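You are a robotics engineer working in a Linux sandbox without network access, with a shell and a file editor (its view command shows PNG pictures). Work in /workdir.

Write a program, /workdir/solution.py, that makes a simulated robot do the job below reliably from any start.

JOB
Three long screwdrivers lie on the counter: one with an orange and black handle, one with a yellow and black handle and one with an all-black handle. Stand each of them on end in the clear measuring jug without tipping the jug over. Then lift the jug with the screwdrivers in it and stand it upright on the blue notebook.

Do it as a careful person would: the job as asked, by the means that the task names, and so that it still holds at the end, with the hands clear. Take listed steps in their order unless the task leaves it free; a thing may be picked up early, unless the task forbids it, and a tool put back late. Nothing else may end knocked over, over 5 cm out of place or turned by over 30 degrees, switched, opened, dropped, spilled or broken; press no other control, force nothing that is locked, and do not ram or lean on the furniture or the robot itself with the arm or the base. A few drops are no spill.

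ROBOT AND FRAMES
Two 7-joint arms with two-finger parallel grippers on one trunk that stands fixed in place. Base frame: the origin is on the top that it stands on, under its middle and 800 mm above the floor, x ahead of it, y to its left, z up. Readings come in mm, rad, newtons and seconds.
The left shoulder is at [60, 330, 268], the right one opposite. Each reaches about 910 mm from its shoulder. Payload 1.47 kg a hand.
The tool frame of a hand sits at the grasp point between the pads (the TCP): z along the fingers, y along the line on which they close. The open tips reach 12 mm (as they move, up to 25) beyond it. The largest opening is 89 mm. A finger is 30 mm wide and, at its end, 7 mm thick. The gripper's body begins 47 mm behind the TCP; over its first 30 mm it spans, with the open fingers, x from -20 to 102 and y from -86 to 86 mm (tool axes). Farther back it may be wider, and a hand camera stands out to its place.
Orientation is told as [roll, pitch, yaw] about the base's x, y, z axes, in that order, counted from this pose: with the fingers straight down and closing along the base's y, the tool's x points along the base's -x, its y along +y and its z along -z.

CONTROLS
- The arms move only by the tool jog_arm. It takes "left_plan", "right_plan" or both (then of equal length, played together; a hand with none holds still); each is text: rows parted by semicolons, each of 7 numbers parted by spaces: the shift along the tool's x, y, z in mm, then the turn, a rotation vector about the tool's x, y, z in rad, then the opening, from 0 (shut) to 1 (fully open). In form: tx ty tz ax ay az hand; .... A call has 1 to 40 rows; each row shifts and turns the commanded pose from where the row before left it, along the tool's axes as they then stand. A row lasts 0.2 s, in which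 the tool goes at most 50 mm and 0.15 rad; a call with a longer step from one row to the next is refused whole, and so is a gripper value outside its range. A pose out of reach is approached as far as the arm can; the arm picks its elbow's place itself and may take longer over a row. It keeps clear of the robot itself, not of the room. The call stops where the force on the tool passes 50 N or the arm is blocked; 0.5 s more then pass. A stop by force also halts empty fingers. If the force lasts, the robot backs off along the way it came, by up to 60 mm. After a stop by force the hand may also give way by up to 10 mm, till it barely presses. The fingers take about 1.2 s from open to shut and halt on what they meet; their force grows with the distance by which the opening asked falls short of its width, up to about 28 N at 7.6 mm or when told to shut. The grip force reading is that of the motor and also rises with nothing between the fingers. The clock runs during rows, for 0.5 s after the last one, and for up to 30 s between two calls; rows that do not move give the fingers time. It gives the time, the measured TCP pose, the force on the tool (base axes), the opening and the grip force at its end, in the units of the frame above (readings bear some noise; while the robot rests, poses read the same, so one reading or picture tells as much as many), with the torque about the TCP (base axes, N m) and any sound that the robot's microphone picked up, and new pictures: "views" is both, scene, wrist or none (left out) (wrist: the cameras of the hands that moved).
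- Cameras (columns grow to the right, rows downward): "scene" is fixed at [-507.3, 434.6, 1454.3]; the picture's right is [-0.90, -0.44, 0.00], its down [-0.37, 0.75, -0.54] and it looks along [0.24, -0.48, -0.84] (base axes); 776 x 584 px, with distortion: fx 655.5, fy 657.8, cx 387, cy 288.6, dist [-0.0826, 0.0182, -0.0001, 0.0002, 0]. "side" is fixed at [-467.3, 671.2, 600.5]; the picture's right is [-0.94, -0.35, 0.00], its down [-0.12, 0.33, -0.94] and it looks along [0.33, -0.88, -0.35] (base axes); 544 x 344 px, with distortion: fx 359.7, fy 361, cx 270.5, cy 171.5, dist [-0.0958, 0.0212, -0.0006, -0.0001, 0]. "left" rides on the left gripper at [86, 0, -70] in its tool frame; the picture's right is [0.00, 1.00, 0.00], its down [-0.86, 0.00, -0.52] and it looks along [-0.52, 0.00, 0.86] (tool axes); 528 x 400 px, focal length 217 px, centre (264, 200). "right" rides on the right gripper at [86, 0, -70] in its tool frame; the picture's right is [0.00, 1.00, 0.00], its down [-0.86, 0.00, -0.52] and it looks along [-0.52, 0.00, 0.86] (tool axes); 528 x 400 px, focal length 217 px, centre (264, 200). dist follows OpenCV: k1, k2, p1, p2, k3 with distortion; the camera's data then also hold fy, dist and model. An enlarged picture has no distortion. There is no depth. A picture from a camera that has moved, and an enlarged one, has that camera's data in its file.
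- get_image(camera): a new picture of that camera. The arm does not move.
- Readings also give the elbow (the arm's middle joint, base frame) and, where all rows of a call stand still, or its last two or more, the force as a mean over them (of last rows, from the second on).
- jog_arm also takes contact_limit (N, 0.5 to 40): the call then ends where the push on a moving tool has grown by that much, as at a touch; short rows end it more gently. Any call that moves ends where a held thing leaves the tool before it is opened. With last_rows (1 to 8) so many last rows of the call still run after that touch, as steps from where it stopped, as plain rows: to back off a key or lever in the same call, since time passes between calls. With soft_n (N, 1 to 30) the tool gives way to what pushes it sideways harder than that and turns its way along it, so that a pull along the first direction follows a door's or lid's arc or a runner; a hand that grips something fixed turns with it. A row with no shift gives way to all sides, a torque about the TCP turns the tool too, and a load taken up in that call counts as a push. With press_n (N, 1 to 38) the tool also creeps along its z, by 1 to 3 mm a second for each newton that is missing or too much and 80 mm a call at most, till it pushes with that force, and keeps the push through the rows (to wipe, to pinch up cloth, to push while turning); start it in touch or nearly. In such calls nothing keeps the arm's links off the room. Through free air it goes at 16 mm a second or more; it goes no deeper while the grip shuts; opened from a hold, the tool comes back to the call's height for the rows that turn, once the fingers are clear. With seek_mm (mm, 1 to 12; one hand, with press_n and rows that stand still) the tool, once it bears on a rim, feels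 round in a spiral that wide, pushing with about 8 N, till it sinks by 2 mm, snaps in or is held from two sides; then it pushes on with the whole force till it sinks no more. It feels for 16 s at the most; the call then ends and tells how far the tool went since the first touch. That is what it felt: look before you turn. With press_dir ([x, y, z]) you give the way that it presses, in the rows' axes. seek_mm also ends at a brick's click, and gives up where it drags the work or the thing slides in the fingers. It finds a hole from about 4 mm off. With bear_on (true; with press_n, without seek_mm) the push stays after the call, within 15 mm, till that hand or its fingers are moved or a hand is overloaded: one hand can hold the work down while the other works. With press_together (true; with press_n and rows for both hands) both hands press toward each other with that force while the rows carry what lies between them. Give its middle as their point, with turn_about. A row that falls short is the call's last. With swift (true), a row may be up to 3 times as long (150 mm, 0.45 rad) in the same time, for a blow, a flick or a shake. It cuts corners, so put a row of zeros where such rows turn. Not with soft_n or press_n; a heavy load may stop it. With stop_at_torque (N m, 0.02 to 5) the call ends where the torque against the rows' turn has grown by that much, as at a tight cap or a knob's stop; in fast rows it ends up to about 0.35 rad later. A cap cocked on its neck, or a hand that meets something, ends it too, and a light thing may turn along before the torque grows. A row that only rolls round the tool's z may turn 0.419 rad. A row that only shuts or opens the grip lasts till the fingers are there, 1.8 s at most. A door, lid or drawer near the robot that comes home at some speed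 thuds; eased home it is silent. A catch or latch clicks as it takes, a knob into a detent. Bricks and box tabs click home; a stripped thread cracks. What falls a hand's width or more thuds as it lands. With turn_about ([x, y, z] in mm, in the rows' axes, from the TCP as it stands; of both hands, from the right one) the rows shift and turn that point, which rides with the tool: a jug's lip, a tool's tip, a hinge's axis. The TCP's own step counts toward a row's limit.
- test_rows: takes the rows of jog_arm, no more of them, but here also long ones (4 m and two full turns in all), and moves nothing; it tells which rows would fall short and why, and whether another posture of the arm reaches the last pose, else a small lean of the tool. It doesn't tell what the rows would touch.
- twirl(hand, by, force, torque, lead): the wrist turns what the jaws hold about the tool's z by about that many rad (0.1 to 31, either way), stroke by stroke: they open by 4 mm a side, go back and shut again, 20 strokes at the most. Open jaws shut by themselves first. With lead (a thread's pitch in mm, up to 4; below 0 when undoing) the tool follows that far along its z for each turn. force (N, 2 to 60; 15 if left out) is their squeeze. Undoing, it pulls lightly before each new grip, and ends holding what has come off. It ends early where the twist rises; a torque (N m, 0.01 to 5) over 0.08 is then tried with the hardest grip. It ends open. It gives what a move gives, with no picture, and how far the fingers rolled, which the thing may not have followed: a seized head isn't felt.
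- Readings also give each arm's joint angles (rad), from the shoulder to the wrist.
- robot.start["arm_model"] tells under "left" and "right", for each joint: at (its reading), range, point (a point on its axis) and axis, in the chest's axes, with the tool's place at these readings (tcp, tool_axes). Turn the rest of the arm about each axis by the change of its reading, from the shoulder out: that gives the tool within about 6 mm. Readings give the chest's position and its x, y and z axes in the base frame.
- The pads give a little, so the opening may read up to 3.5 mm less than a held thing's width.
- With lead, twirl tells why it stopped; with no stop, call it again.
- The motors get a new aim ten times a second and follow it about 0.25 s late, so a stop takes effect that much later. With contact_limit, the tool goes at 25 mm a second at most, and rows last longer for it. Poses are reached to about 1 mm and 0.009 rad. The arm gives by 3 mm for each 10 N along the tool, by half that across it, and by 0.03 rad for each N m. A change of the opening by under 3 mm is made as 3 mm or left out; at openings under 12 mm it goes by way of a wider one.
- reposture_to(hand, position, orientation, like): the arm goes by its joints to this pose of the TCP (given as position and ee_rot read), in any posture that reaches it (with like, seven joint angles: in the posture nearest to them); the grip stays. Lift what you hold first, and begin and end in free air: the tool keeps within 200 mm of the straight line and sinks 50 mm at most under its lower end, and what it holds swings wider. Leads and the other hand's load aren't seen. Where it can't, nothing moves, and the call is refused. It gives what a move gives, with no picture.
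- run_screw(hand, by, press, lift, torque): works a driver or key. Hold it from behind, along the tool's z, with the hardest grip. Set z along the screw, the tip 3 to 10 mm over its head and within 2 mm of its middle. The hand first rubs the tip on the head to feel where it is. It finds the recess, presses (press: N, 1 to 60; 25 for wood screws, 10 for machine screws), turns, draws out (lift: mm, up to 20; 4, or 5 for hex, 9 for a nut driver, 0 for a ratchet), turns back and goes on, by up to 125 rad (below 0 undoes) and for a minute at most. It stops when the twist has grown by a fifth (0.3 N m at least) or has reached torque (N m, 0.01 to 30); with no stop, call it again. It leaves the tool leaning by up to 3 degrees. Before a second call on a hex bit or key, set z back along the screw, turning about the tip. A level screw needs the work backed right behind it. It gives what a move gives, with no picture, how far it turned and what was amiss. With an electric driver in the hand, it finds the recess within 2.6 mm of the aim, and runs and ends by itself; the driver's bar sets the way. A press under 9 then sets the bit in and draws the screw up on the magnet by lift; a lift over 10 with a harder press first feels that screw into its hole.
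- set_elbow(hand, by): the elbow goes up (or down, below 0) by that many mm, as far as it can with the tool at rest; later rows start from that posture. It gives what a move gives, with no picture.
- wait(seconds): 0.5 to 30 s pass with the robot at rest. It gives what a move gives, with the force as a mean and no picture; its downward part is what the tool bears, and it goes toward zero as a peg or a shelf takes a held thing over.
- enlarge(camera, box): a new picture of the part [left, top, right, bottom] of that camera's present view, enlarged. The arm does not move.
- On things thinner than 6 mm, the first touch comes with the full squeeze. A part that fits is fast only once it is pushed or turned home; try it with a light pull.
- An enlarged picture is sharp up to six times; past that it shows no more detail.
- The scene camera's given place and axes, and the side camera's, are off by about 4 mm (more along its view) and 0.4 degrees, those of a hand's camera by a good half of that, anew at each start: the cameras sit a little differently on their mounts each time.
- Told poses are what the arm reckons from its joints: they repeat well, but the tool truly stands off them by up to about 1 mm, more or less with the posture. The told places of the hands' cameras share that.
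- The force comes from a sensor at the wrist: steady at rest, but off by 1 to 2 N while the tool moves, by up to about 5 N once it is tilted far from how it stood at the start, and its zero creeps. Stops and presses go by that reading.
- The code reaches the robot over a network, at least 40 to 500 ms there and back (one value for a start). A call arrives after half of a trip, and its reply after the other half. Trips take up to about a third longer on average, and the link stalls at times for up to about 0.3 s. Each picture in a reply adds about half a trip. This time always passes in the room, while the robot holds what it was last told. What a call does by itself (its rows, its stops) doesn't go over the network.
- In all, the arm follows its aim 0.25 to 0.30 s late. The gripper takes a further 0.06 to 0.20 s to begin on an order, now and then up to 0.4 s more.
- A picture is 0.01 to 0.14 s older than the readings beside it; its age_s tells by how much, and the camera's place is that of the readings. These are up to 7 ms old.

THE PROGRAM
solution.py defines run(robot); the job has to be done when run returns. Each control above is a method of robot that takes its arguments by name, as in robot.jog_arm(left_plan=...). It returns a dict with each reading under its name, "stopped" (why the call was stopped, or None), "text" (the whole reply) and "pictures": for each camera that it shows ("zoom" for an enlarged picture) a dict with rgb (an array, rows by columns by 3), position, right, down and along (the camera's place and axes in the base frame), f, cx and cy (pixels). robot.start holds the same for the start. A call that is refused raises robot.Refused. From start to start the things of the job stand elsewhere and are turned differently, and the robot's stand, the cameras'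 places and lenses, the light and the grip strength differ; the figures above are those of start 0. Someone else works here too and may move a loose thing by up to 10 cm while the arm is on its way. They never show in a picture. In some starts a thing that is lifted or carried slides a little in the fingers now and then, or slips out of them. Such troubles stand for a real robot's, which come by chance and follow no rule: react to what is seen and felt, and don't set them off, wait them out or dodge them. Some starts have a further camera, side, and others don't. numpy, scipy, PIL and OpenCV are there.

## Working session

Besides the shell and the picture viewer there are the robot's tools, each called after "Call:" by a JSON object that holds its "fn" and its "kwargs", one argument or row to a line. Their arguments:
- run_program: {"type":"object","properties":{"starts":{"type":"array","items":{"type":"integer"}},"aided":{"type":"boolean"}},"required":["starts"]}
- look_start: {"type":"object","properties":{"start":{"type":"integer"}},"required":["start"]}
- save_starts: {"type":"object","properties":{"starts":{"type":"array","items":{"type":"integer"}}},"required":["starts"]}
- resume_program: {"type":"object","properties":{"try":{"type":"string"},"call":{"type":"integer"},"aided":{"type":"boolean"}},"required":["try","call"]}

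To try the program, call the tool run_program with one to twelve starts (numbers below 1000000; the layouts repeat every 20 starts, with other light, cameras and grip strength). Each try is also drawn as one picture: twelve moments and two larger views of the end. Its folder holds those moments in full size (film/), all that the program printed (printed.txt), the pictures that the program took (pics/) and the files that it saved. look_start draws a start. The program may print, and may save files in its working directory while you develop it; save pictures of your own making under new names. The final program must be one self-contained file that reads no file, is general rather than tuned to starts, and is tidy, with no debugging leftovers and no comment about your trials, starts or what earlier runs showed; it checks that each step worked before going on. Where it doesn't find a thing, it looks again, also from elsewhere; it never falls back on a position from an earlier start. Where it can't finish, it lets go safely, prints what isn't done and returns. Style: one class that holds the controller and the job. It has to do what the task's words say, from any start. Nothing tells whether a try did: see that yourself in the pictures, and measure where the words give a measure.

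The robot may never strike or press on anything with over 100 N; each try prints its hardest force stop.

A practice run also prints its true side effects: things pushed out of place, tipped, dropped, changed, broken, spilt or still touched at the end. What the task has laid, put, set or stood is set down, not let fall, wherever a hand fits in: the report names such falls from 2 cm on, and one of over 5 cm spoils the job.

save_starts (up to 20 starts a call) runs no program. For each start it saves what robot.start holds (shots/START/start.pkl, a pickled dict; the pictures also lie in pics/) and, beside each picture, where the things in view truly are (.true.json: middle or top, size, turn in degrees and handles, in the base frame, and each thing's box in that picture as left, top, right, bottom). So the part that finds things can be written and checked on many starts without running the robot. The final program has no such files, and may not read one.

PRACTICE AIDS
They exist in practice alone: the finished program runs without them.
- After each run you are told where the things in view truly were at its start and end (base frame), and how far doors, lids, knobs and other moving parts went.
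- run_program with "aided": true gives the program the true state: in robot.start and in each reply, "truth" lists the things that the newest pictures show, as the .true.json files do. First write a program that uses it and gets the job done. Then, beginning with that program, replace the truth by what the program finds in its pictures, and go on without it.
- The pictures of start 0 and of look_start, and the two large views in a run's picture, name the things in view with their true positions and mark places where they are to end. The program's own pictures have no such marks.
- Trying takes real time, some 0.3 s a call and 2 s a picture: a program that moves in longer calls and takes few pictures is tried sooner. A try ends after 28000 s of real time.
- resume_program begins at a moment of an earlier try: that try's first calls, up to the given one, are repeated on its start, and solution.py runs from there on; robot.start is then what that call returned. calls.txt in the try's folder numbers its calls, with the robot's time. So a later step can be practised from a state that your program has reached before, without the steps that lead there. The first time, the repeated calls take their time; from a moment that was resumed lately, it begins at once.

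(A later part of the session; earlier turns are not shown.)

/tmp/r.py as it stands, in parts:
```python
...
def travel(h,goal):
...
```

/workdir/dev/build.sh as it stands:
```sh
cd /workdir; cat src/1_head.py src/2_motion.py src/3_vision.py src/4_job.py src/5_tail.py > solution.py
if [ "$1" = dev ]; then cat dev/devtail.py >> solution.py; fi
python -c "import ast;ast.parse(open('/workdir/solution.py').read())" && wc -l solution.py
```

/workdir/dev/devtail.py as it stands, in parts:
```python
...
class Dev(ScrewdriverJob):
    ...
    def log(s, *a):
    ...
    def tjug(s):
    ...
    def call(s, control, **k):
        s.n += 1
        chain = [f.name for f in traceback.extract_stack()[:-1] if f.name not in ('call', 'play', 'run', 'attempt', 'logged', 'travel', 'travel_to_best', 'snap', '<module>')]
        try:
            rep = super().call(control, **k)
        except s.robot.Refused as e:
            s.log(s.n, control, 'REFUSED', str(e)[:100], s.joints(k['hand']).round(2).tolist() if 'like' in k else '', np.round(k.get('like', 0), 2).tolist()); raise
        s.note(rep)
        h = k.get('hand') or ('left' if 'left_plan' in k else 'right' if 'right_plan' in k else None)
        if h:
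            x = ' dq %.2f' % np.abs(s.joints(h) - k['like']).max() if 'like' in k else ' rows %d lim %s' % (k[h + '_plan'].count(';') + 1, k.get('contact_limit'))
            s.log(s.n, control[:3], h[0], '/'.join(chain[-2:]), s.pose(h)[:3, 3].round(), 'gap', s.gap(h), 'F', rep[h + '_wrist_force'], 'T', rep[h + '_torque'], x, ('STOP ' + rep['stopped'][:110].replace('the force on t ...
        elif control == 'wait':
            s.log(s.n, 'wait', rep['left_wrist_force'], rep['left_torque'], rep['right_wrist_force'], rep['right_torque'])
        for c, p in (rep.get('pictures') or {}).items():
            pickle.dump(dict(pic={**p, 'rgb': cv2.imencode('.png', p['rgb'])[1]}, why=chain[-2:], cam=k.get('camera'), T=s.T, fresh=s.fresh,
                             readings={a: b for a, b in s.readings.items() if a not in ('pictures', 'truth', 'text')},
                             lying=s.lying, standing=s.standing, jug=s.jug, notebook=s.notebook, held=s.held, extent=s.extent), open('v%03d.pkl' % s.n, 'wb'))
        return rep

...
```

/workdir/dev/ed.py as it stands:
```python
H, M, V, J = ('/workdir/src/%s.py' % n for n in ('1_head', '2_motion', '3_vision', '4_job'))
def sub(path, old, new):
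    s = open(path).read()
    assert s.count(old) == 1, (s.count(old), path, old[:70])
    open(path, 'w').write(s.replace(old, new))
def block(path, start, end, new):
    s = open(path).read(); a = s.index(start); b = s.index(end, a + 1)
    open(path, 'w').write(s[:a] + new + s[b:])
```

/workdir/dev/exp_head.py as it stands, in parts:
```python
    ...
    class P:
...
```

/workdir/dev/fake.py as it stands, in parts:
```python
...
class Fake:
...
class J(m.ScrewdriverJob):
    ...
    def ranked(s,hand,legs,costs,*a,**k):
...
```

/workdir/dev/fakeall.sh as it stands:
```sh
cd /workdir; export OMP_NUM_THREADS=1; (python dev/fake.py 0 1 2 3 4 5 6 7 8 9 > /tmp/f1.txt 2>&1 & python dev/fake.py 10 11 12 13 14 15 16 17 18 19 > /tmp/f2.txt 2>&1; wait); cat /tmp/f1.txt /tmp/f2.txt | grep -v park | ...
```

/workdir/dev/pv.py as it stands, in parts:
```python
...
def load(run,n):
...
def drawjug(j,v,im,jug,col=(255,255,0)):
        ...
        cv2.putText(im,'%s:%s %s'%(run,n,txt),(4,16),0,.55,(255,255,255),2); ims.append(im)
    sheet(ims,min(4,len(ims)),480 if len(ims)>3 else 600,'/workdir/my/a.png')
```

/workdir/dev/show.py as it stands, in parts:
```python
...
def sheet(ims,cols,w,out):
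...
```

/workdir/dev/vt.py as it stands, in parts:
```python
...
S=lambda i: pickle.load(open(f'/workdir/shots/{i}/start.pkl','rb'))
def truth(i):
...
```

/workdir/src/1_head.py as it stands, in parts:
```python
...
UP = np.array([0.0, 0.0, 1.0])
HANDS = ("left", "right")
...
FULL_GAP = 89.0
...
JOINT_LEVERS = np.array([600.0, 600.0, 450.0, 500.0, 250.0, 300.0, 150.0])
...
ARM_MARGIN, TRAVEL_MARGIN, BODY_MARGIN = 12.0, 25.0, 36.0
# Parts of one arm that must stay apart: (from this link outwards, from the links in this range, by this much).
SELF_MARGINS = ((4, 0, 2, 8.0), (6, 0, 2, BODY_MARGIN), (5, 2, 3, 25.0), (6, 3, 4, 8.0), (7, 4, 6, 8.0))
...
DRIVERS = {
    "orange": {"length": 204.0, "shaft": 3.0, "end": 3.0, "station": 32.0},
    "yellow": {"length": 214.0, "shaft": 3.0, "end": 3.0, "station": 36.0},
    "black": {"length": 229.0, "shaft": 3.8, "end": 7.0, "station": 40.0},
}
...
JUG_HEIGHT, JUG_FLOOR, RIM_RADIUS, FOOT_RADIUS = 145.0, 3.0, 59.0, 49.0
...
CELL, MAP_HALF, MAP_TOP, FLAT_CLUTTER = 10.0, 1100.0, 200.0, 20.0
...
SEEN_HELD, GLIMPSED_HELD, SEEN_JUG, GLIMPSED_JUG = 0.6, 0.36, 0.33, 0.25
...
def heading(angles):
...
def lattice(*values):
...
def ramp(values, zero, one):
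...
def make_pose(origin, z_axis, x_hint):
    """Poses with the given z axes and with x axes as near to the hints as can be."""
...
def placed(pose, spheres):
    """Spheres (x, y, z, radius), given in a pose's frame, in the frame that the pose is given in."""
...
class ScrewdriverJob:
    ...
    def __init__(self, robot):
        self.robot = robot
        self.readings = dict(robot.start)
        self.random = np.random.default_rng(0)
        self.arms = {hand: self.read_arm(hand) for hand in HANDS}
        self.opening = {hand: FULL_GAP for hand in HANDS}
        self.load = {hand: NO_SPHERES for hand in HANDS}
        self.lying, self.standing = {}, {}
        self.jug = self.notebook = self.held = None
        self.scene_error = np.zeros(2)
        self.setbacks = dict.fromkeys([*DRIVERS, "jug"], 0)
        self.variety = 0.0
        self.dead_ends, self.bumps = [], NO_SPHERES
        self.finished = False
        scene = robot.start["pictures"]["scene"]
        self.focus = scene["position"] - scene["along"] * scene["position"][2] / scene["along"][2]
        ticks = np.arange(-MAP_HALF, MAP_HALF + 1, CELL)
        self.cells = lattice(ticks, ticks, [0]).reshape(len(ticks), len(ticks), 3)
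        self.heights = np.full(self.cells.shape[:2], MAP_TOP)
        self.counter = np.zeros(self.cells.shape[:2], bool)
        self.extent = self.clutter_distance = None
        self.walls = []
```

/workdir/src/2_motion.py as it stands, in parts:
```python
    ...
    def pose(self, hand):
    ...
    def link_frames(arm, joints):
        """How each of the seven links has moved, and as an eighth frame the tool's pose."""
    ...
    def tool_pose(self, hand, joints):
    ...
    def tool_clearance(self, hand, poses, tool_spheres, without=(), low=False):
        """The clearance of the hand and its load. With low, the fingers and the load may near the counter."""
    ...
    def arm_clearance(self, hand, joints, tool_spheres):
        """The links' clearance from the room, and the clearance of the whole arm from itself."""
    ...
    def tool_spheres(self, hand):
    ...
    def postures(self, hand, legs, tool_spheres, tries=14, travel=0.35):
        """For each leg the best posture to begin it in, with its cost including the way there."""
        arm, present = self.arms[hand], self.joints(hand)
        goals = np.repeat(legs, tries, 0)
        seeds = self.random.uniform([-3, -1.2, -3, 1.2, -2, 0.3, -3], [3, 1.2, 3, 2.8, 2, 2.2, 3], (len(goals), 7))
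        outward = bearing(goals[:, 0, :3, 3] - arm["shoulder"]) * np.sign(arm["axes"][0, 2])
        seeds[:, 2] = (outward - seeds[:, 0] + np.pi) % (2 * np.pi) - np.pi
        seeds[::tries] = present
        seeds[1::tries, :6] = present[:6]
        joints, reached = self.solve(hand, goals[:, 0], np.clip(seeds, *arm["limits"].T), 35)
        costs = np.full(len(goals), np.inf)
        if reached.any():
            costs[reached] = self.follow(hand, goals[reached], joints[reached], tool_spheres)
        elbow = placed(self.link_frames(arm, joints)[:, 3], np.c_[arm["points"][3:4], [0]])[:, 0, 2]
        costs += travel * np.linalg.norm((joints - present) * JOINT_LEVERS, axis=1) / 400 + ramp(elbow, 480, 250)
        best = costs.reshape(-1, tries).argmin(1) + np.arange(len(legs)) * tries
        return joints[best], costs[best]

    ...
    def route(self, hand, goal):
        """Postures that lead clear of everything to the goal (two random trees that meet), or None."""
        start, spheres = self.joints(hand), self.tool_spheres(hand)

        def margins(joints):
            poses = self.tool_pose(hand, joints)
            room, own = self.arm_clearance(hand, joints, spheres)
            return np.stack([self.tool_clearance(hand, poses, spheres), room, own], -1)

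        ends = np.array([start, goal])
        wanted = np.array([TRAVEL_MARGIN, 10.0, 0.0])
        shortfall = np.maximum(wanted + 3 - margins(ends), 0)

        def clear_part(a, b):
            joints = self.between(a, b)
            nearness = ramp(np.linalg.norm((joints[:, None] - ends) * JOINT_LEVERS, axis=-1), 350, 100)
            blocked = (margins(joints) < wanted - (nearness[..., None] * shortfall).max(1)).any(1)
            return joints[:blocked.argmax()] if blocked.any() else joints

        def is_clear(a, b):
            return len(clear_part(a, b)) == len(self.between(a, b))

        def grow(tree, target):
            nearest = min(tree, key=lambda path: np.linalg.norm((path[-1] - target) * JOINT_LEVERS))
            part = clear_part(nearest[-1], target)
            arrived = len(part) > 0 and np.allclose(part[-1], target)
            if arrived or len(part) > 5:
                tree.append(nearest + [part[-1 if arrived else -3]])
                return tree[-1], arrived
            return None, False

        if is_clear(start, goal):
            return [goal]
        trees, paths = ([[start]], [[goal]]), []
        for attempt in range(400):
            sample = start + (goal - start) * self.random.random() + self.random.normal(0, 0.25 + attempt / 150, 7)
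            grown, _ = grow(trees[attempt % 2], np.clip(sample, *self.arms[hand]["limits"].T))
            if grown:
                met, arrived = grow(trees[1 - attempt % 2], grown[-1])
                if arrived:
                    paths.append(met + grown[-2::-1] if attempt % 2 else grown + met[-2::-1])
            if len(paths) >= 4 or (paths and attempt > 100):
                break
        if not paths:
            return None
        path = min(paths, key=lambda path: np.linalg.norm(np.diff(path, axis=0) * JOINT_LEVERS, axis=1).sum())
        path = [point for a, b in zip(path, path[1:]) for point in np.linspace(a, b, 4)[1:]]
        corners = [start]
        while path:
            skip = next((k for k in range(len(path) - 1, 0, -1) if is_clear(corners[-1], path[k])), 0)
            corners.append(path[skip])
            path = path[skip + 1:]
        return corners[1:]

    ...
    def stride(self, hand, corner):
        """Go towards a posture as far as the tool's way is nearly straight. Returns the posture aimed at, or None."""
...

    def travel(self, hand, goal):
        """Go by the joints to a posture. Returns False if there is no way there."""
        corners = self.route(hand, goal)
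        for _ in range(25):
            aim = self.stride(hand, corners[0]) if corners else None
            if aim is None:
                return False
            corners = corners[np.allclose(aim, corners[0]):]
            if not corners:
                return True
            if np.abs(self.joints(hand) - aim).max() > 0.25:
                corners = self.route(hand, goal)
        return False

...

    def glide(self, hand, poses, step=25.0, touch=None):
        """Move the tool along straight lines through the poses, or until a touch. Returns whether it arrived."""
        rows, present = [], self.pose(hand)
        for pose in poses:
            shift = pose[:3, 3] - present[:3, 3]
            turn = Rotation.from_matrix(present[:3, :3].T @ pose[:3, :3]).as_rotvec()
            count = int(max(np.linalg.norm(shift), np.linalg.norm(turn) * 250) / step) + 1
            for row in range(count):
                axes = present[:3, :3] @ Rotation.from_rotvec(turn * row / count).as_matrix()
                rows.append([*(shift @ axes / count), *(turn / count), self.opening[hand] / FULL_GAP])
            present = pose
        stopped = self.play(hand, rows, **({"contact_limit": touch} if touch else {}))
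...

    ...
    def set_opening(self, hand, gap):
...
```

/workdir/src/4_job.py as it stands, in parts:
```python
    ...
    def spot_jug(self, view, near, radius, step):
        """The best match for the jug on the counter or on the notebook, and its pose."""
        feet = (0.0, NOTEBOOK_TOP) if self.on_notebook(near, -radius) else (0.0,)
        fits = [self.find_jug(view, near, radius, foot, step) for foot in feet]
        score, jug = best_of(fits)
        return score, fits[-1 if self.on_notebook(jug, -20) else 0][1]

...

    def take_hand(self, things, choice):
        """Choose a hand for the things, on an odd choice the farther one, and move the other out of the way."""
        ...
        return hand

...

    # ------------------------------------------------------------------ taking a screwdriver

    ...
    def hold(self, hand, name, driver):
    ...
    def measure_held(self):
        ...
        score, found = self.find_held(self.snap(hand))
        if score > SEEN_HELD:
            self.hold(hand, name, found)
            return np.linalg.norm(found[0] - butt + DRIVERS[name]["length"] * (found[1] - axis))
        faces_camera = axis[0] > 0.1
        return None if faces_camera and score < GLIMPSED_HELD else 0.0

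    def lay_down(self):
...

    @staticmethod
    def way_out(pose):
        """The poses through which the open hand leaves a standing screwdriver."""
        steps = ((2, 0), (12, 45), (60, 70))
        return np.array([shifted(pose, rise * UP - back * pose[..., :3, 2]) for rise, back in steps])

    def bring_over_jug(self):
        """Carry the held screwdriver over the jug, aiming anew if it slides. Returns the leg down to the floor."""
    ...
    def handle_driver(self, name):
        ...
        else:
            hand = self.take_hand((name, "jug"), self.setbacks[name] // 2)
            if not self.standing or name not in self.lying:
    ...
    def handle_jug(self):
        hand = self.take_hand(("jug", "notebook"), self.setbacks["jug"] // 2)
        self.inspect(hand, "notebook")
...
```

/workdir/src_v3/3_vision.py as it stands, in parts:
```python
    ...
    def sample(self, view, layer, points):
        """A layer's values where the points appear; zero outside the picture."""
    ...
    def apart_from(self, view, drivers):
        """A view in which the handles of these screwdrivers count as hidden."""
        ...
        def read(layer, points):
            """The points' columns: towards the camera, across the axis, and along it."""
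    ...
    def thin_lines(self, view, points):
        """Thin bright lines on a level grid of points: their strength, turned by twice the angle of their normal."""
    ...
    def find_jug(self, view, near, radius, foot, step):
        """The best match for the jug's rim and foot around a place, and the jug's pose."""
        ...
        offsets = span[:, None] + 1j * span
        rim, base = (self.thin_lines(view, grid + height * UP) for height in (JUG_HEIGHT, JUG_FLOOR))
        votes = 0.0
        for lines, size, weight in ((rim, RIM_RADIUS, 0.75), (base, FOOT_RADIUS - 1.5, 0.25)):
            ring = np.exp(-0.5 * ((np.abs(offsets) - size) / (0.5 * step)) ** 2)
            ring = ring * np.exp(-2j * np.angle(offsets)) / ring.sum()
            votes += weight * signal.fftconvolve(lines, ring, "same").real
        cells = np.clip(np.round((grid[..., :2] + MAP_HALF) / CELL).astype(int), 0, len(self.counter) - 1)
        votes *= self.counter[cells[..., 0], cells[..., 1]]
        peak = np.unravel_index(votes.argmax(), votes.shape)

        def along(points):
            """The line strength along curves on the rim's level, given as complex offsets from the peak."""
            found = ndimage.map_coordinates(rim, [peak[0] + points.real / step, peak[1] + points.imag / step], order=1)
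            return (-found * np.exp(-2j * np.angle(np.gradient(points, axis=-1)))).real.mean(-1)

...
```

```bash
cd /workdir && cat > dev/jugstat.py <<'EOF'
import sys,glob,os; sys.path.insert(0,'/workdir/dev')
from pv import *
import collections
R_=collections.defaultdict(list)
for d in sorted(glob.glob('/workdir/runs/'+sys.argv[1])):
    run='%d.%s'%(int(os.path.basename(d)[:3]),d.split('start')[1]); last=None
    for f in sorted(glob.glob(d+'/v*.pkl')):
        n=f[-7:-4]; w=pickle.load(open(f,'rb')); why=w['why']
        if why[-1] not in ('look_at','inspect','check_jug_in_place') and why!=['inspect_jug','close_up']: continue
        j,v,w=load(run,n); t=w['T'].get('measuring jug')
        J=tjug(w['T']) if t else j.jug
        v=j.apart_from(v,j.standing) if hasattr(j,'apart_from') and why[-1]!='close_up' else v
        if why[-1]=='close_up': sc,jug=j.spot_jug(v,j.jug,25,1.)
        elif why[-1]=='check_jug_in_place': sc,jug=j.spot_jug(v,j.jug,120,1.5)
        else: sc,jug=j.spot_jug(v,j.extent.mean(0),np.ptp(j.extent,axis=0).max()/2,2.0)
        good=min(np.linalg.norm(jug[:2]-J[:2]),np.linalg.norm(jug[:2]-j.jug[:2]) if run!='13.23' or not 68<int(n)<85 else 99)<25
        kind='zoom' if why[-1]=='close_up' else 'hover' if why[-1]=='check_jug_in_place' else 'scene' if w['cam']=='scene' else 'hand'
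        R_[kind,good,len(j.standing) if good else -1].append((round(sc,2),run+':'+n))
for k in sorted(R_):
    v=sorted(R_[k]); print(k,len(v),'min',v[:2] if k[1] else '', 'med',v[len(v)//2][0],'max',v[-3:] if not k[1] else v[-1][0])
EOF
OMP_NUM_THREADS=1 python dev/jugstat.py '01[03]*' | sed 's/np.float64//g; s/np.True_/T/; s/np.False_/F/'
```

```text
('hand', F, -1) 37 min  med 0.22 max [((0.29), '10.12:100'), ((0.33), '10.12:132'), ((0.35), '13.24:142')]
('hand', T, 0) 19 min [((0.17), '13.23:008'), ((0.32), '13.21:010')] med 0.73 max 0.84
('hand', T, 1) 22 min [((0.21), '10.7:060'), ((0.22), '13.23:068')] med 0.6 max 0.75
('hand', T, 2) 19 min [((0.26), '10.3:152'), ((0.3), '10.12:097')] med 0.53 max 0.63
('hand', T, 3) 41 min [((0.25), '10.12:139'), ((0.25), '10.12:160')] med 0.4 max 0.52
('hover', F, -1) 1 min  med 0.23 max [((0.23), '13.24:117')]
('hover', T, 3) 10 min [((0.2), '13.26:194'), ((0.21), '10.12:186')] med 0.26 max 0.29
('scene', F, -1) 32 min  med 0.28 max [((0.32), '13.23:151'), ((0.33), '13.23:069'), ((0.33), '13.23:143')]
('scene', T, 0) 23 min [((0.32), '10.12:009'), ((0.51), '10.3:005')] med 0.61 max 0.72
('scene', T, 1) 24 min [((0.36), '10.3:039'), ((0.37), '10.3:032')] med 0.53 max 0.57
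('scene', T, 2) 25 min [((0.23), '10.3:076'), ((0.25), '10.3:184')] med 0.38 max 0.49
('scene', T, 3) 25 min [((0.26), '13.26:167'), ((0.28), '10.12:161')] med 0.33 max 0.41
('zoom', T, 0) 12 min [((0.51), '13.24:006'), ((0.64), '10.12:005')] med 0.81 max 0.84
('zoom', T, 1) 12 min [((0.5), '13.24:035'), ((0.61), '10.12:032')] med 0.7 max 0.82
('zoom', T, 2) 15 min [((0.46), '13.24:073'), ((0.5), '10.12:063')] med 0.61 max 0.68
('zoom', T, 3) 38 min [((0.31), '13.24:140'), ((0.31), '13.24:143')] med 0.5 max 0.63
```

```bash
cd /workdir && cat > dev/jv.py <<'EOF'
import sys; sys.path.insert(0,'/workdir/dev')
from pv import *
ims=[]
for a in sys.argv[1:]:
    run,n=a.split(':'); j,v,w=load(run,n); im=np.ascontiguousarray(v['rgb'][...,::-1])
    z=w['why'][-1]=='close_up'
    if not z: v=j.apart_from(v,j.standing)
    sc,jug=j.spot_jug(v,j.jug,25,1.) if z else j.spot_jug(v,j.extent.mean(0),np.ptp(j.extent,axis=0).max()/2,2.0)
    drawjug(j,v,im,jug); cv2.putText(im,'%s %.2f'%(a,sc),(4,16),0,.55,(255,255,255),2); ims.append(im)
sheet(ims,3,528,'/workdir/my/a.png')
EOF
python dev/jv.py 13.24:140 13.24:142 13.23:008 13.23:069 10.12:132 13.24:006
```

```text
(no output)
```

View /workdir/my/a.png

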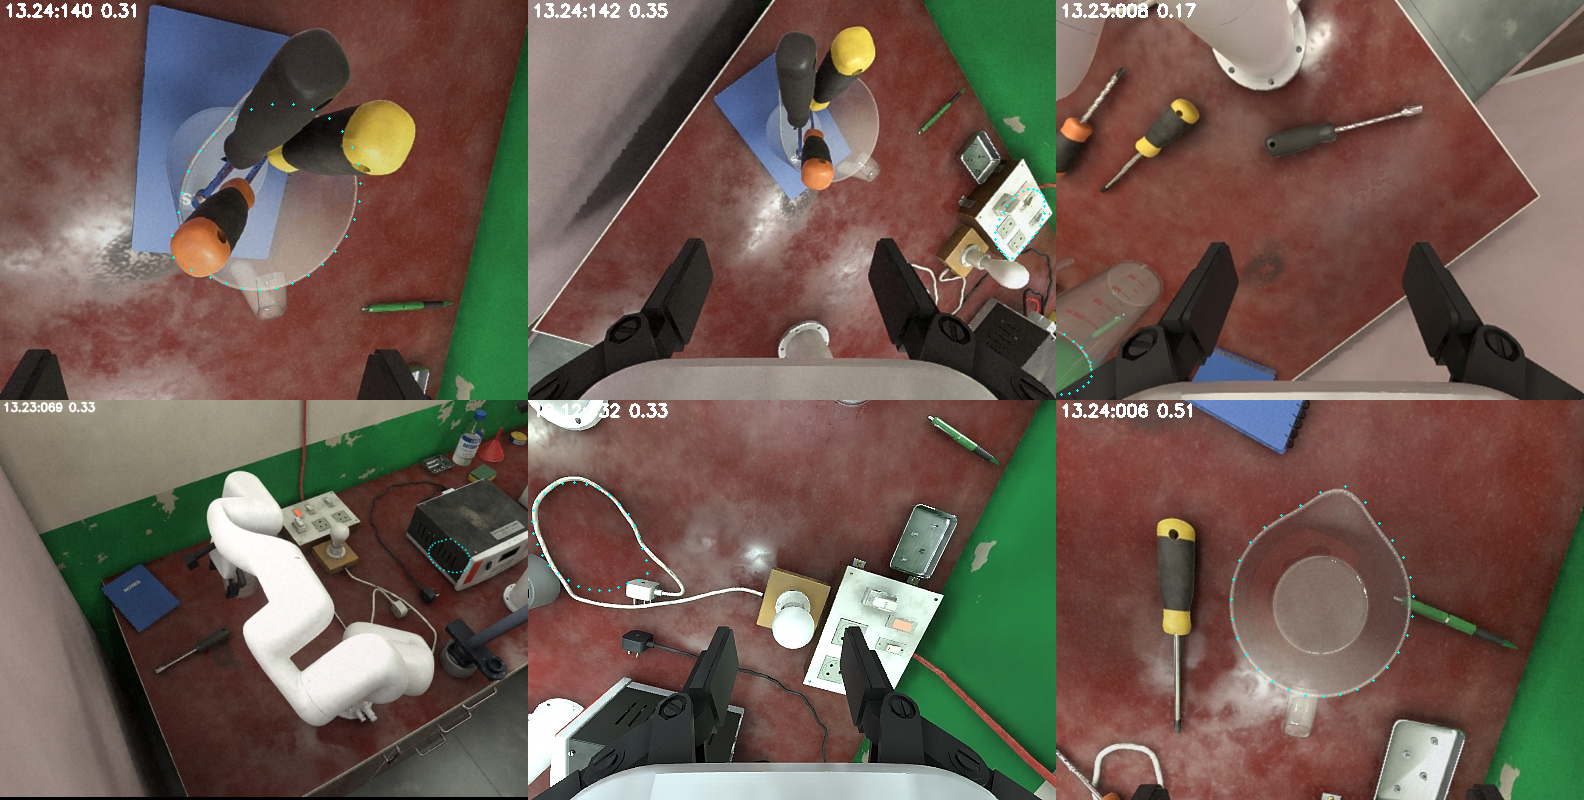

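```bash
cd /workdir && python - <<'EOF'
import sys; sys.path.insert(0,'dev')
from ed import *
sub(V, """        rim, base = (self.thin_lines(view, grid + height * UP) for height in (JUG_HEIGHT, JUG_FLOOR))
        votes = 0.0
        for lines, size, weight in ((rim, RIM_RADIUS, 0.75), (base, FOOT_RADIUS - 1.5, 0.25)):
            ring = np.exp(-0.5 * ((np.abs(offsets) - size) / (0.5 * step)) ** 2)
            ring = ring * np.exp(-2j * np.angle(offsets)) / ring.sum()
            votes += weight * signal.fftconvolve(lines, ring, "same").real
        cells = np.clip(np.round((grid[..., :2] + MAP_HALF) / CELL).astype(int), 0, len(self.counter) - 1)
        votes *= self.counter[cells[..., 0], cells[..., 1]]
""", """        votes = 0.0
        for height, size, weight in ((JUG_FLOOR, FOOT_RADIUS - 1.5, 0.25), (JUG_HEIGHT, RIM_RADIUS, 0.75)):
            lines = self.thin_lines(view, grid + height * UP)
            ring = np.exp(-0.5 * ((np.abs(offsets) - size) / (0.5 * step)) ** 2)
            found = signal.fftconvolve(lines, ring * np.exp(-2j * np.angle(offsets)), "same").real
            visible = signal.fftconvolve(self.sample(view, "seen", grid + height * UP), ring, "same")
            votes += weight * found / np.maximum(visible, 0.6 * ring.sum())
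        cells = np.clip(np.round((grid[..., :2] + MAP_HALF) / CELL).astype(int), 0, len(self.counter) - 1)
        votes *= self.counter[cells[..., 0], cells[..., 1]]
        if self.jug is not None:
            votes -= np.interp(np.linalg.norm(grid[..., :2] - self.jug[:2], axis=-1), (20, 40, 125, 160),
                               (0, 0.05, 0.05, 0.25))
""")
sub(V, """            found = ndimage.map_coordinates(rim, [peak[0] + points.real / step, peak[1] + points.imag / step], order=1)
            return (-found * np.exp(""", """            where = [peak[0] + points.real / step, peak[1] + points.imag / step]
            return (-ndimage.map_coordinates(lines, where, order=1) * np.exp(""")
sub(J, """        fits = [self.find_jug(view, near, radius, foot, step) for foot in feet]
""", """        fits = [self.find_jug(self.apart_from(view, self.standing), near, radius, foot, step) for foot in feet]
""")
EOF
OMP_NUM_THREADS=1 python dev/jugstat.py '01[03]*' | sed 's/np.float64//g; s/np.True_/T/; s/np.False_/F/'
```

```text
('hand', F, -1) 15 min  med 0.16 max [((0.2), '13.21:103'), ((0.23), '13.23:146'), ((0.25), '13.24:077')]
('hand', T, 0) 22 min [((0.0), '13.27:037'), ((0.0), '13.36:014')] med 0.72 max 0.84
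('hand', T, 1) 25 min [((0.08), '13.27:089'), ((0.09), '13.24:039')] med 0.71 max 0.86
('hand', T, 2) 31 min [((0.08), '10.7:095'), ((0.09), '13.26:105')] med 0.5 max 0.89
('hand', T, 3) 45 min [((0.21), '13.27:160'), ((0.29), '10.12:206')] med 0.63 max 0.85
('hover', T, 3) 11 min [((0.28), '13.24:117'), ((0.33), '13.26:194')] med 0.39 max 0.47
('scene', F, -1) 9 min  med 0.2 max [((0.22), '13.24:109'), ((0.25), '13.23:151'), ((0.28), '13.23:147')]
('scene', T, 0) 24 min [((0.32), '13.23:009'), ((0.51), '10.12:009')] med 0.62 max 0.72
('scene', T, 1) 25 min [((0.25), '13.23:085'), ((0.34), '13.23:062')] med 0.62 max 0.74
('scene', T, 2) 33 min [((0.26), '10.12:098'), ((0.26), '10.3:203')] med 0.52 max 0.74
('scene', T, 3) 38 min [((0.16), '13.21:107'), ((0.25), '10.3:139')] med 0.44 max 0.66
('zoom', T, 0) 12 min [((0.51), '13.24:006'), ((0.64), '10.12:005')] med 0.81 max 0.84
('zoom', T, 1) 12 min [((0.61), '13.24:035'), ((0.72), '10.12:032')] med 0.79 max 0.92
('zoom', T, 2) 15 min [((0.57), '10.12:108'), ((0.64), '10.12:105')] med 0.78 max 0.9
('zoom', T, 3) 38 min [((0.3), '10.12:207'), ((0.41), '13.24:104')] med 0.69 max 0.85
```

```bash
cd /workdir && python - <<'EOF'
import sys; sys.path.insert(0,'dev')
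from ed import *
sub(H, "# Parts of one arm that must stay apart", """# Between these joint angles, and with the tool below this height, the arm takes just the posture that is asked.
EASY_JOINTS = np.array([(-2.7, -0.9, -2.7, 1.0, -2.7, -1.1, -2.7), (2.7, 0.9, 2.7, 2.85, 2.7, 2.2, 2.7)])
EASY_HEIGHT = 680.0
# Parts of one arm that must stay apart""")
sub(M, """        elbow = placed(self.link_frames(arm, joints)[:, 3], np.c_[arm["points"][3:4], [0]])[:, 0, 2]
        costs += travel * np.linalg.norm((joints - present) * JOINT_LEVERS, axis=1) / 400 + ramp(elbow, 480, 250)
""", """        costs += 3 * np.abs(joints - np.clip(joints, *EASY_JOINTS)).sum(1) + travel * self.effort(present, joints)
""")
sub(M, """    @staticmethod
    def between(start, end):
        return np.linspace(start, end, int(np.linalg.norm((end - start) * JOINT_LEVERS) / 20) + 2)
""", """    @staticmethod
    def effort(start, end):
        return np.linalg.norm((np.asarray(end) - start) * JOINT_LEVERS, axis=-1) / 400

    def between(self, start, end):
        return np.linspace(start, end, int(20 * self.effort(start, end)) + 2)
""")
block(M, "        start, spheres = self.joints(hand), self.tool_spheres(hand)\n\n        def margins", "        def is_clear", """        start, spheres = self.joints(hand), self.tool_spheres(hand)
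        ends = np.array([start, goal])
        lowest = min(self.tool_pose(hand, ends)[:, 2, 3].min() - 50, 300)

        def margins(joints):
            poses = self.tool_pose(hand, joints)
            room, own = self.arm_clearance(hand, joints, spheres)
            level = np.minimum(poses[:, 2, 3] - lowest, EASY_HEIGHT - poses[:, 2, 3])
            return np.stack([self.tool_clearance(hand, poses, spheres), room, own, level], -1)

        wanted = np.array([TRAVEL_MARGIN, TRAVEL_MARGIN, 0.0, 0.0])
        shortfall = np.maximum(wanted + 3 - margins(ends), 0)

        def clear_part(a, b):
            joints = self.between(a, b)
            nearness = ramp(self.effort(ends, joints[:, None]), 0.9, 0.25)
            blocked = (margins(joints) < wanted - (nearness[..., None] * shortfall).max(1)).any(1)
            return joints[:blocked.argmax()] if blocked.any() else joints

""")
sub(M, "nearest = min(tree, key=lambda path: np.linalg.norm((path[-1] - target) * JOINT_LEVERS))", "nearest = min(tree, key=lambda path: self.effort(path[-1], target))")
sub(M, """np.clip(sample, *self.arms[hand]["limits"].T))""", "np.clip(sample, *EASY_JOINTS))")
sub(M, "np.linalg.norm(np.diff(path, axis=0) * JOINT_LEVERS, axis=1).sum())", "self.effort(path[:-1], path[1:]).sum())")
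block(M, "    def travel(self", "    def glide(self", '''    def travel(self, hand, corners):
        """Go by the joints through the postures. Returns False if the arm does not get there."""
        for _ in range(25):
            aim = self.stride(hand, corners[0]) if corners else None
            if aim is None:
                return False
            corners = corners[np.allclose(aim, corners[0]):]
            if not corners:
                return True
            if np.abs(self.joints(hand) - aim).max() > 0.25:
                corners = self.route(hand, corners[-1])
        return False

    def travel_to_best(self, hand, options):
        """Go to the best of the ranked options, counting detours against them, and return its index."""
        for _ in range(3):
            start, ways = self.joints(hand), []
            for rank, (cost, _, posture) in enumerate(options[:8]):
                if ways and cost > min(ways)[0] - 0.2:
                    break
                corners = self.route(hand, posture)
                if corners:
                    detour = self.effort([start] + corners[:-1], corners).sum() - self.effort(start, posture)
                    ways.append((cost + 0.5 * detour, rank, corners))
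            if ways and self.travel(hand, min(ways)[2]):
                return options[min(ways)[1]][1]
            options = options[min(ways)[1] + 1 if ways else 8:]
        raise RuntimeError(f"the {hand} arm finds no way")

''')
block(J, "    def take_hand(self", "    # ------------------------------------------------------------------ taking a screwdriver", '''    def take_hand(self, thing, choice):
        """Choose a hand for a thing and the jug, on an odd choice the other one, and make room for it."""
        places = np.array([self.focus if place is None else place for place in map(self.place_of, (thing, "jug"))])
        reach = {hand: np.linalg.norm((places - self.arms[hand]["shoulder"])[:, :2], axis=1) for hand in HANDS}
        eased = [130 * (thing in DRIVERS), 0]
        better, worse = sorted(HANDS, key=lambda hand: (reach[hand] - eased).max() - 40 * (hand == self.busy_hand))
        hand, idle = (worse, better) if choice % 2 and reach[worse].max() < 720 else (better, worse)
        self.park(idle, [*places, self.arms[hand]["shoulder"]])
        self.busy_hand = hand
        self.set_opening(hand, FULL_GAP)
        return hand

    def park(self, hand, places):
        """Get a hand away from these places, and as far as it is easy, from all the work."""
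        work = [place for place in map(self.place_of, (*DRIVERS, "jug", "notebook")) if place is not None]

        def room(poses, points):
            return np.linalg.norm(poses[..., None, :2, 3] - np.array(points)[:, :2], axis=-1).min(-1)

        sides, turns, radii = lattice(np.arange(16) * np.pi / 8, np.arange(4) * np.pi / 2, (240, 330)).T
        poses = make_pose(self.arms[hand]["shoulder"] + radii[:, None] * heading(sides) + 130 * UP, -UP,
                          heading(sides + turns))
        spheres = self.tool_spheres(hand)
        if room(self.pose(hand), places) < 350:
            costs = 4 * ramp(room(poses, places), 480, 150) + ramp(room(poses, work + places), 550, 150)
            costs[self.tool_clearance(hand, poses, spheres) < 60] = np.inf
            self.travel_to_best(hand, self.ranked(hand, poses[:, None], costs, spheres, travel=0.5))

''')
sub(J, """self.take_hand((name, "jug"), self.setbacks[name] // 2)""", "self.take_hand(name, self.setbacks[name] // 3)")
sub(J, """self.take_hand(("jug", "notebook"), self.setbacks["jug"] // 2)""", """self.take_hand("notebook", self.setbacks["jug"] // 3)""")
sub(H, "self.jug = self.notebook = self.held = None", "self.jug = self.notebook = self.held = self.busy_hand = None")
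sub(J, """        if score > SEEN_HELD:
            self.hold(hand, name, found)
            return np.linalg.norm(found[0] - butt + DRIVERS[name]["length"] * (found[1] - axis))
        faces_camera = axis[0] > 0.1
        return None if faces_camera and score < GLIMPSED_HELD else 0.0
""", """        slide = np.linalg.norm(found[0] - butt + DRIVERS[name]["length"] * (found[1] - axis))
        if score > (SEEN_HELD if slide > 15 else GLIMPSED_HELD):
            self.hold(hand, name, found)
            return slide
        faces_camera = axis[0] > 0.1
        return None if faces_camera else 0.0
""")
s=open('dev/devtail.py').read()
s=s.replace("""        elif control == 'wait':""","""            if 'like' in k and np.abs(s.joints(h) - k['like']).max() > .2: s.log('   DEVIATES', np.round(k['like'], 2).tolist(), s.joints(h).round(2).tolist())
        elif control == 'wait':""").replace("'travel', 'travel_to_best',","'travel', 'stride', 'travel_to_best',")
open('dev/devtail.py','w').write(s)
s=open('dev/fakeall.sh').read().replace(" | grep -v park","").replace("s/pick_up/P/;","s/pick_up/P/; s/park/K/;"); open('dev/fakeall.sh','w').write(s)
EOF
time bash dev/fakeall.sh | sed 's/Setback: the yellow screwdriver has to be taken anew./RETAKE/g'
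```

```text
Still running in the background as job /tmp/bash_jobs.1000/f67cfcc435aa (pid 5281).
```

```bash
cd /workdir && tail -3 /tmp/f1.txt /tmp/f2.txt | cut -c1-200; grep -c . /tmp/f1.txt /tmp/f2.txt; grep "^start\|time" /tmp/f1.txt /tmp/f2.txt | cut -d: -f2 | tr '\n' ' '
```

```text
/tmp/f1.txt:23
/tmp/f2.txt:50
start 0    time 12 moves 31 len 42 start 1    time 14 moves 31 len 45 start 10    time 12 moves 30 len 38 start 11    time 13 moves 28 len 35 start 12    time 13 moves 25 len 30 start 13    time 556 moves 15 len 21 tail: option used in invalid context -- 3
```

```bash
cd /workdir && kill -- -$(cat /tmp/bash_jobs.1000/f67cfcc435aa/pid); sed -n '/start 13/,$p' /tmp/f2.txt | cut -c1-190 | head -8; cat > /tmp/p.py <<'EOF'
import sys; sys.argv=['x']; exec(open('/workdir/dev/fake.py').read())
i=13; r=Fake(S(i)); j=J(r); r.j=j; j.T=truth(i); j.i=i
o=J.route
def route(s,h,goal):
    t=time.time(); c=o(s,h,goal)
    if c is None or time.time()-t>1:
        sp=s.tool_spheres(h); E=np.array([s.joints(h),goal]); P=s.tool_pose(h,E)
        print('route',c and len(c),'%.1fs'%(time.time()-t),E.round(1),P[:,:3,3].round(),s.tool_clearance(h,P,sp),s.arm_clearance(h,E,sp)); s.nn=getattr(s,'nn',0)+1
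        if s.nn>2: sys.exit()
    return c
J.route=route; j.run()
EOF
OMP_NUM_THREADS=1 timeout 200 python /tmp/p.py | cut -c1-200
```

```text
start 13
   pick_up      l opts 13 cost 2.9 moves 1 (0.0s) at [248. 398. 116.] z [-0.3  0.  -1. ] x [ 1.  -0.2 -0.3] q [ 0.6 -0.9 -0.8  2.9 -0.7  1.3  0.2]
   bring_over_jug l opts 33 cost 3.4 moves 3 (0.1s) at [534. 465. 344.] z [ 0.5 -0.8  0.3] x [-0.  -0.3 -1. ] q [ 1.3 -0.8 -1.9  2.1  1.1  1.3  1.1]
   pick_up      l opts 40 cost 0.6 moves 3 (0.0s) at [213. 634. 117.] z [-0.5 -0.1 -0.9] x [-0.9 -0.1  0.5] q [ 0.2  0.  -1.1  2.4 -0.4  1.1  2.6]
   bring_over_jug l opts 36 cost 1.2 moves 3 (0.2s) at [480. 461. 429.] z [ 0.8 -0.5 -0.3] x [-0.4  0.1 -0.9] q [ 0.3 -0.7 -0.7  2.4  0.8  0.8  1.8]
Setback: the right arm finds no way.
Setback: the right arm finds no way.
Setback: the right arm finds no way.
   pick_up      l opts 13 cost 2.9 moves 1 (0.0s) at [248. 398. 116.] z [-0.3  0.  -1. ] x [ 1.  -0.2 -0.3] q [ 0.6 -0.9 -0.8  2.9 -0.7  1.3  0.2]
   bring_over_jug l opts 33 cost 3.4 moves 3 (0.1s) at [534. 465. 344.] z [ 0.5 -0.8  0.3] x [-0.  -0.3 -1. ] q [ 1.3 -0.8 -1.9  2.1  1.1  1.3  1.1]
   pick_up      l opts 40 cost 0.6 moves 3 (0.0s) at [213. 634. 117.] z [-0.5 -0.1 -0.9] x [-0.9 -0.1  0.5] q [ 0.2  0.  -1.1  2.4 -0.4  1.1  2.6]
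   bring_over_jug l opts 36 cost 1.2 moves 3 (0.1s) at [480. 461. 429.] z [ 0.8 -0.5 -0.3] x [-0.4  0.1 -0.9] q [ 0.3 -0.7 -0.7  2.4  0.8  0.8  1.8]
route None 2.2s [[ 0.9 -0.   0.1  1.4  0.   1.8 -2.2]
 [ 0.4 -0.6 -0.5  2.  -0.3  1.7 -1.3]] [[ 319.   26.  454.]
 [ 365. -456.  398.]] [349.04 287.39] (array([15.1, 14.2]), array([35.92, 54.57], dtype=float32))
route None 2.2s [[ 0.9 -0.   0.1  1.4  0.   1.8 -2.2]
 [ 1.3 -0.9  0.8  1.9  0.6  1.9 -2.3]] [[ 319.   26.  454.]
 [-245. -204.  398.]] [293.73 149.17] (array([15.1 , 16.02]), array([35.92, 35.8 ], dtype=float32))
route None 2.6s [[ 0.9 -0.   0.1  1.4  0.   1.8 -2.2]
 [-1.  -0.5 -0.1  2.  -0.1  1.6 -1.5]] [[ 319.   26.  454.]
 [ 186. -635.  398.]] [349.04 375.83] (array([15.1 , 27.26]), array([35.92, 47.65], dtype=float32))
```

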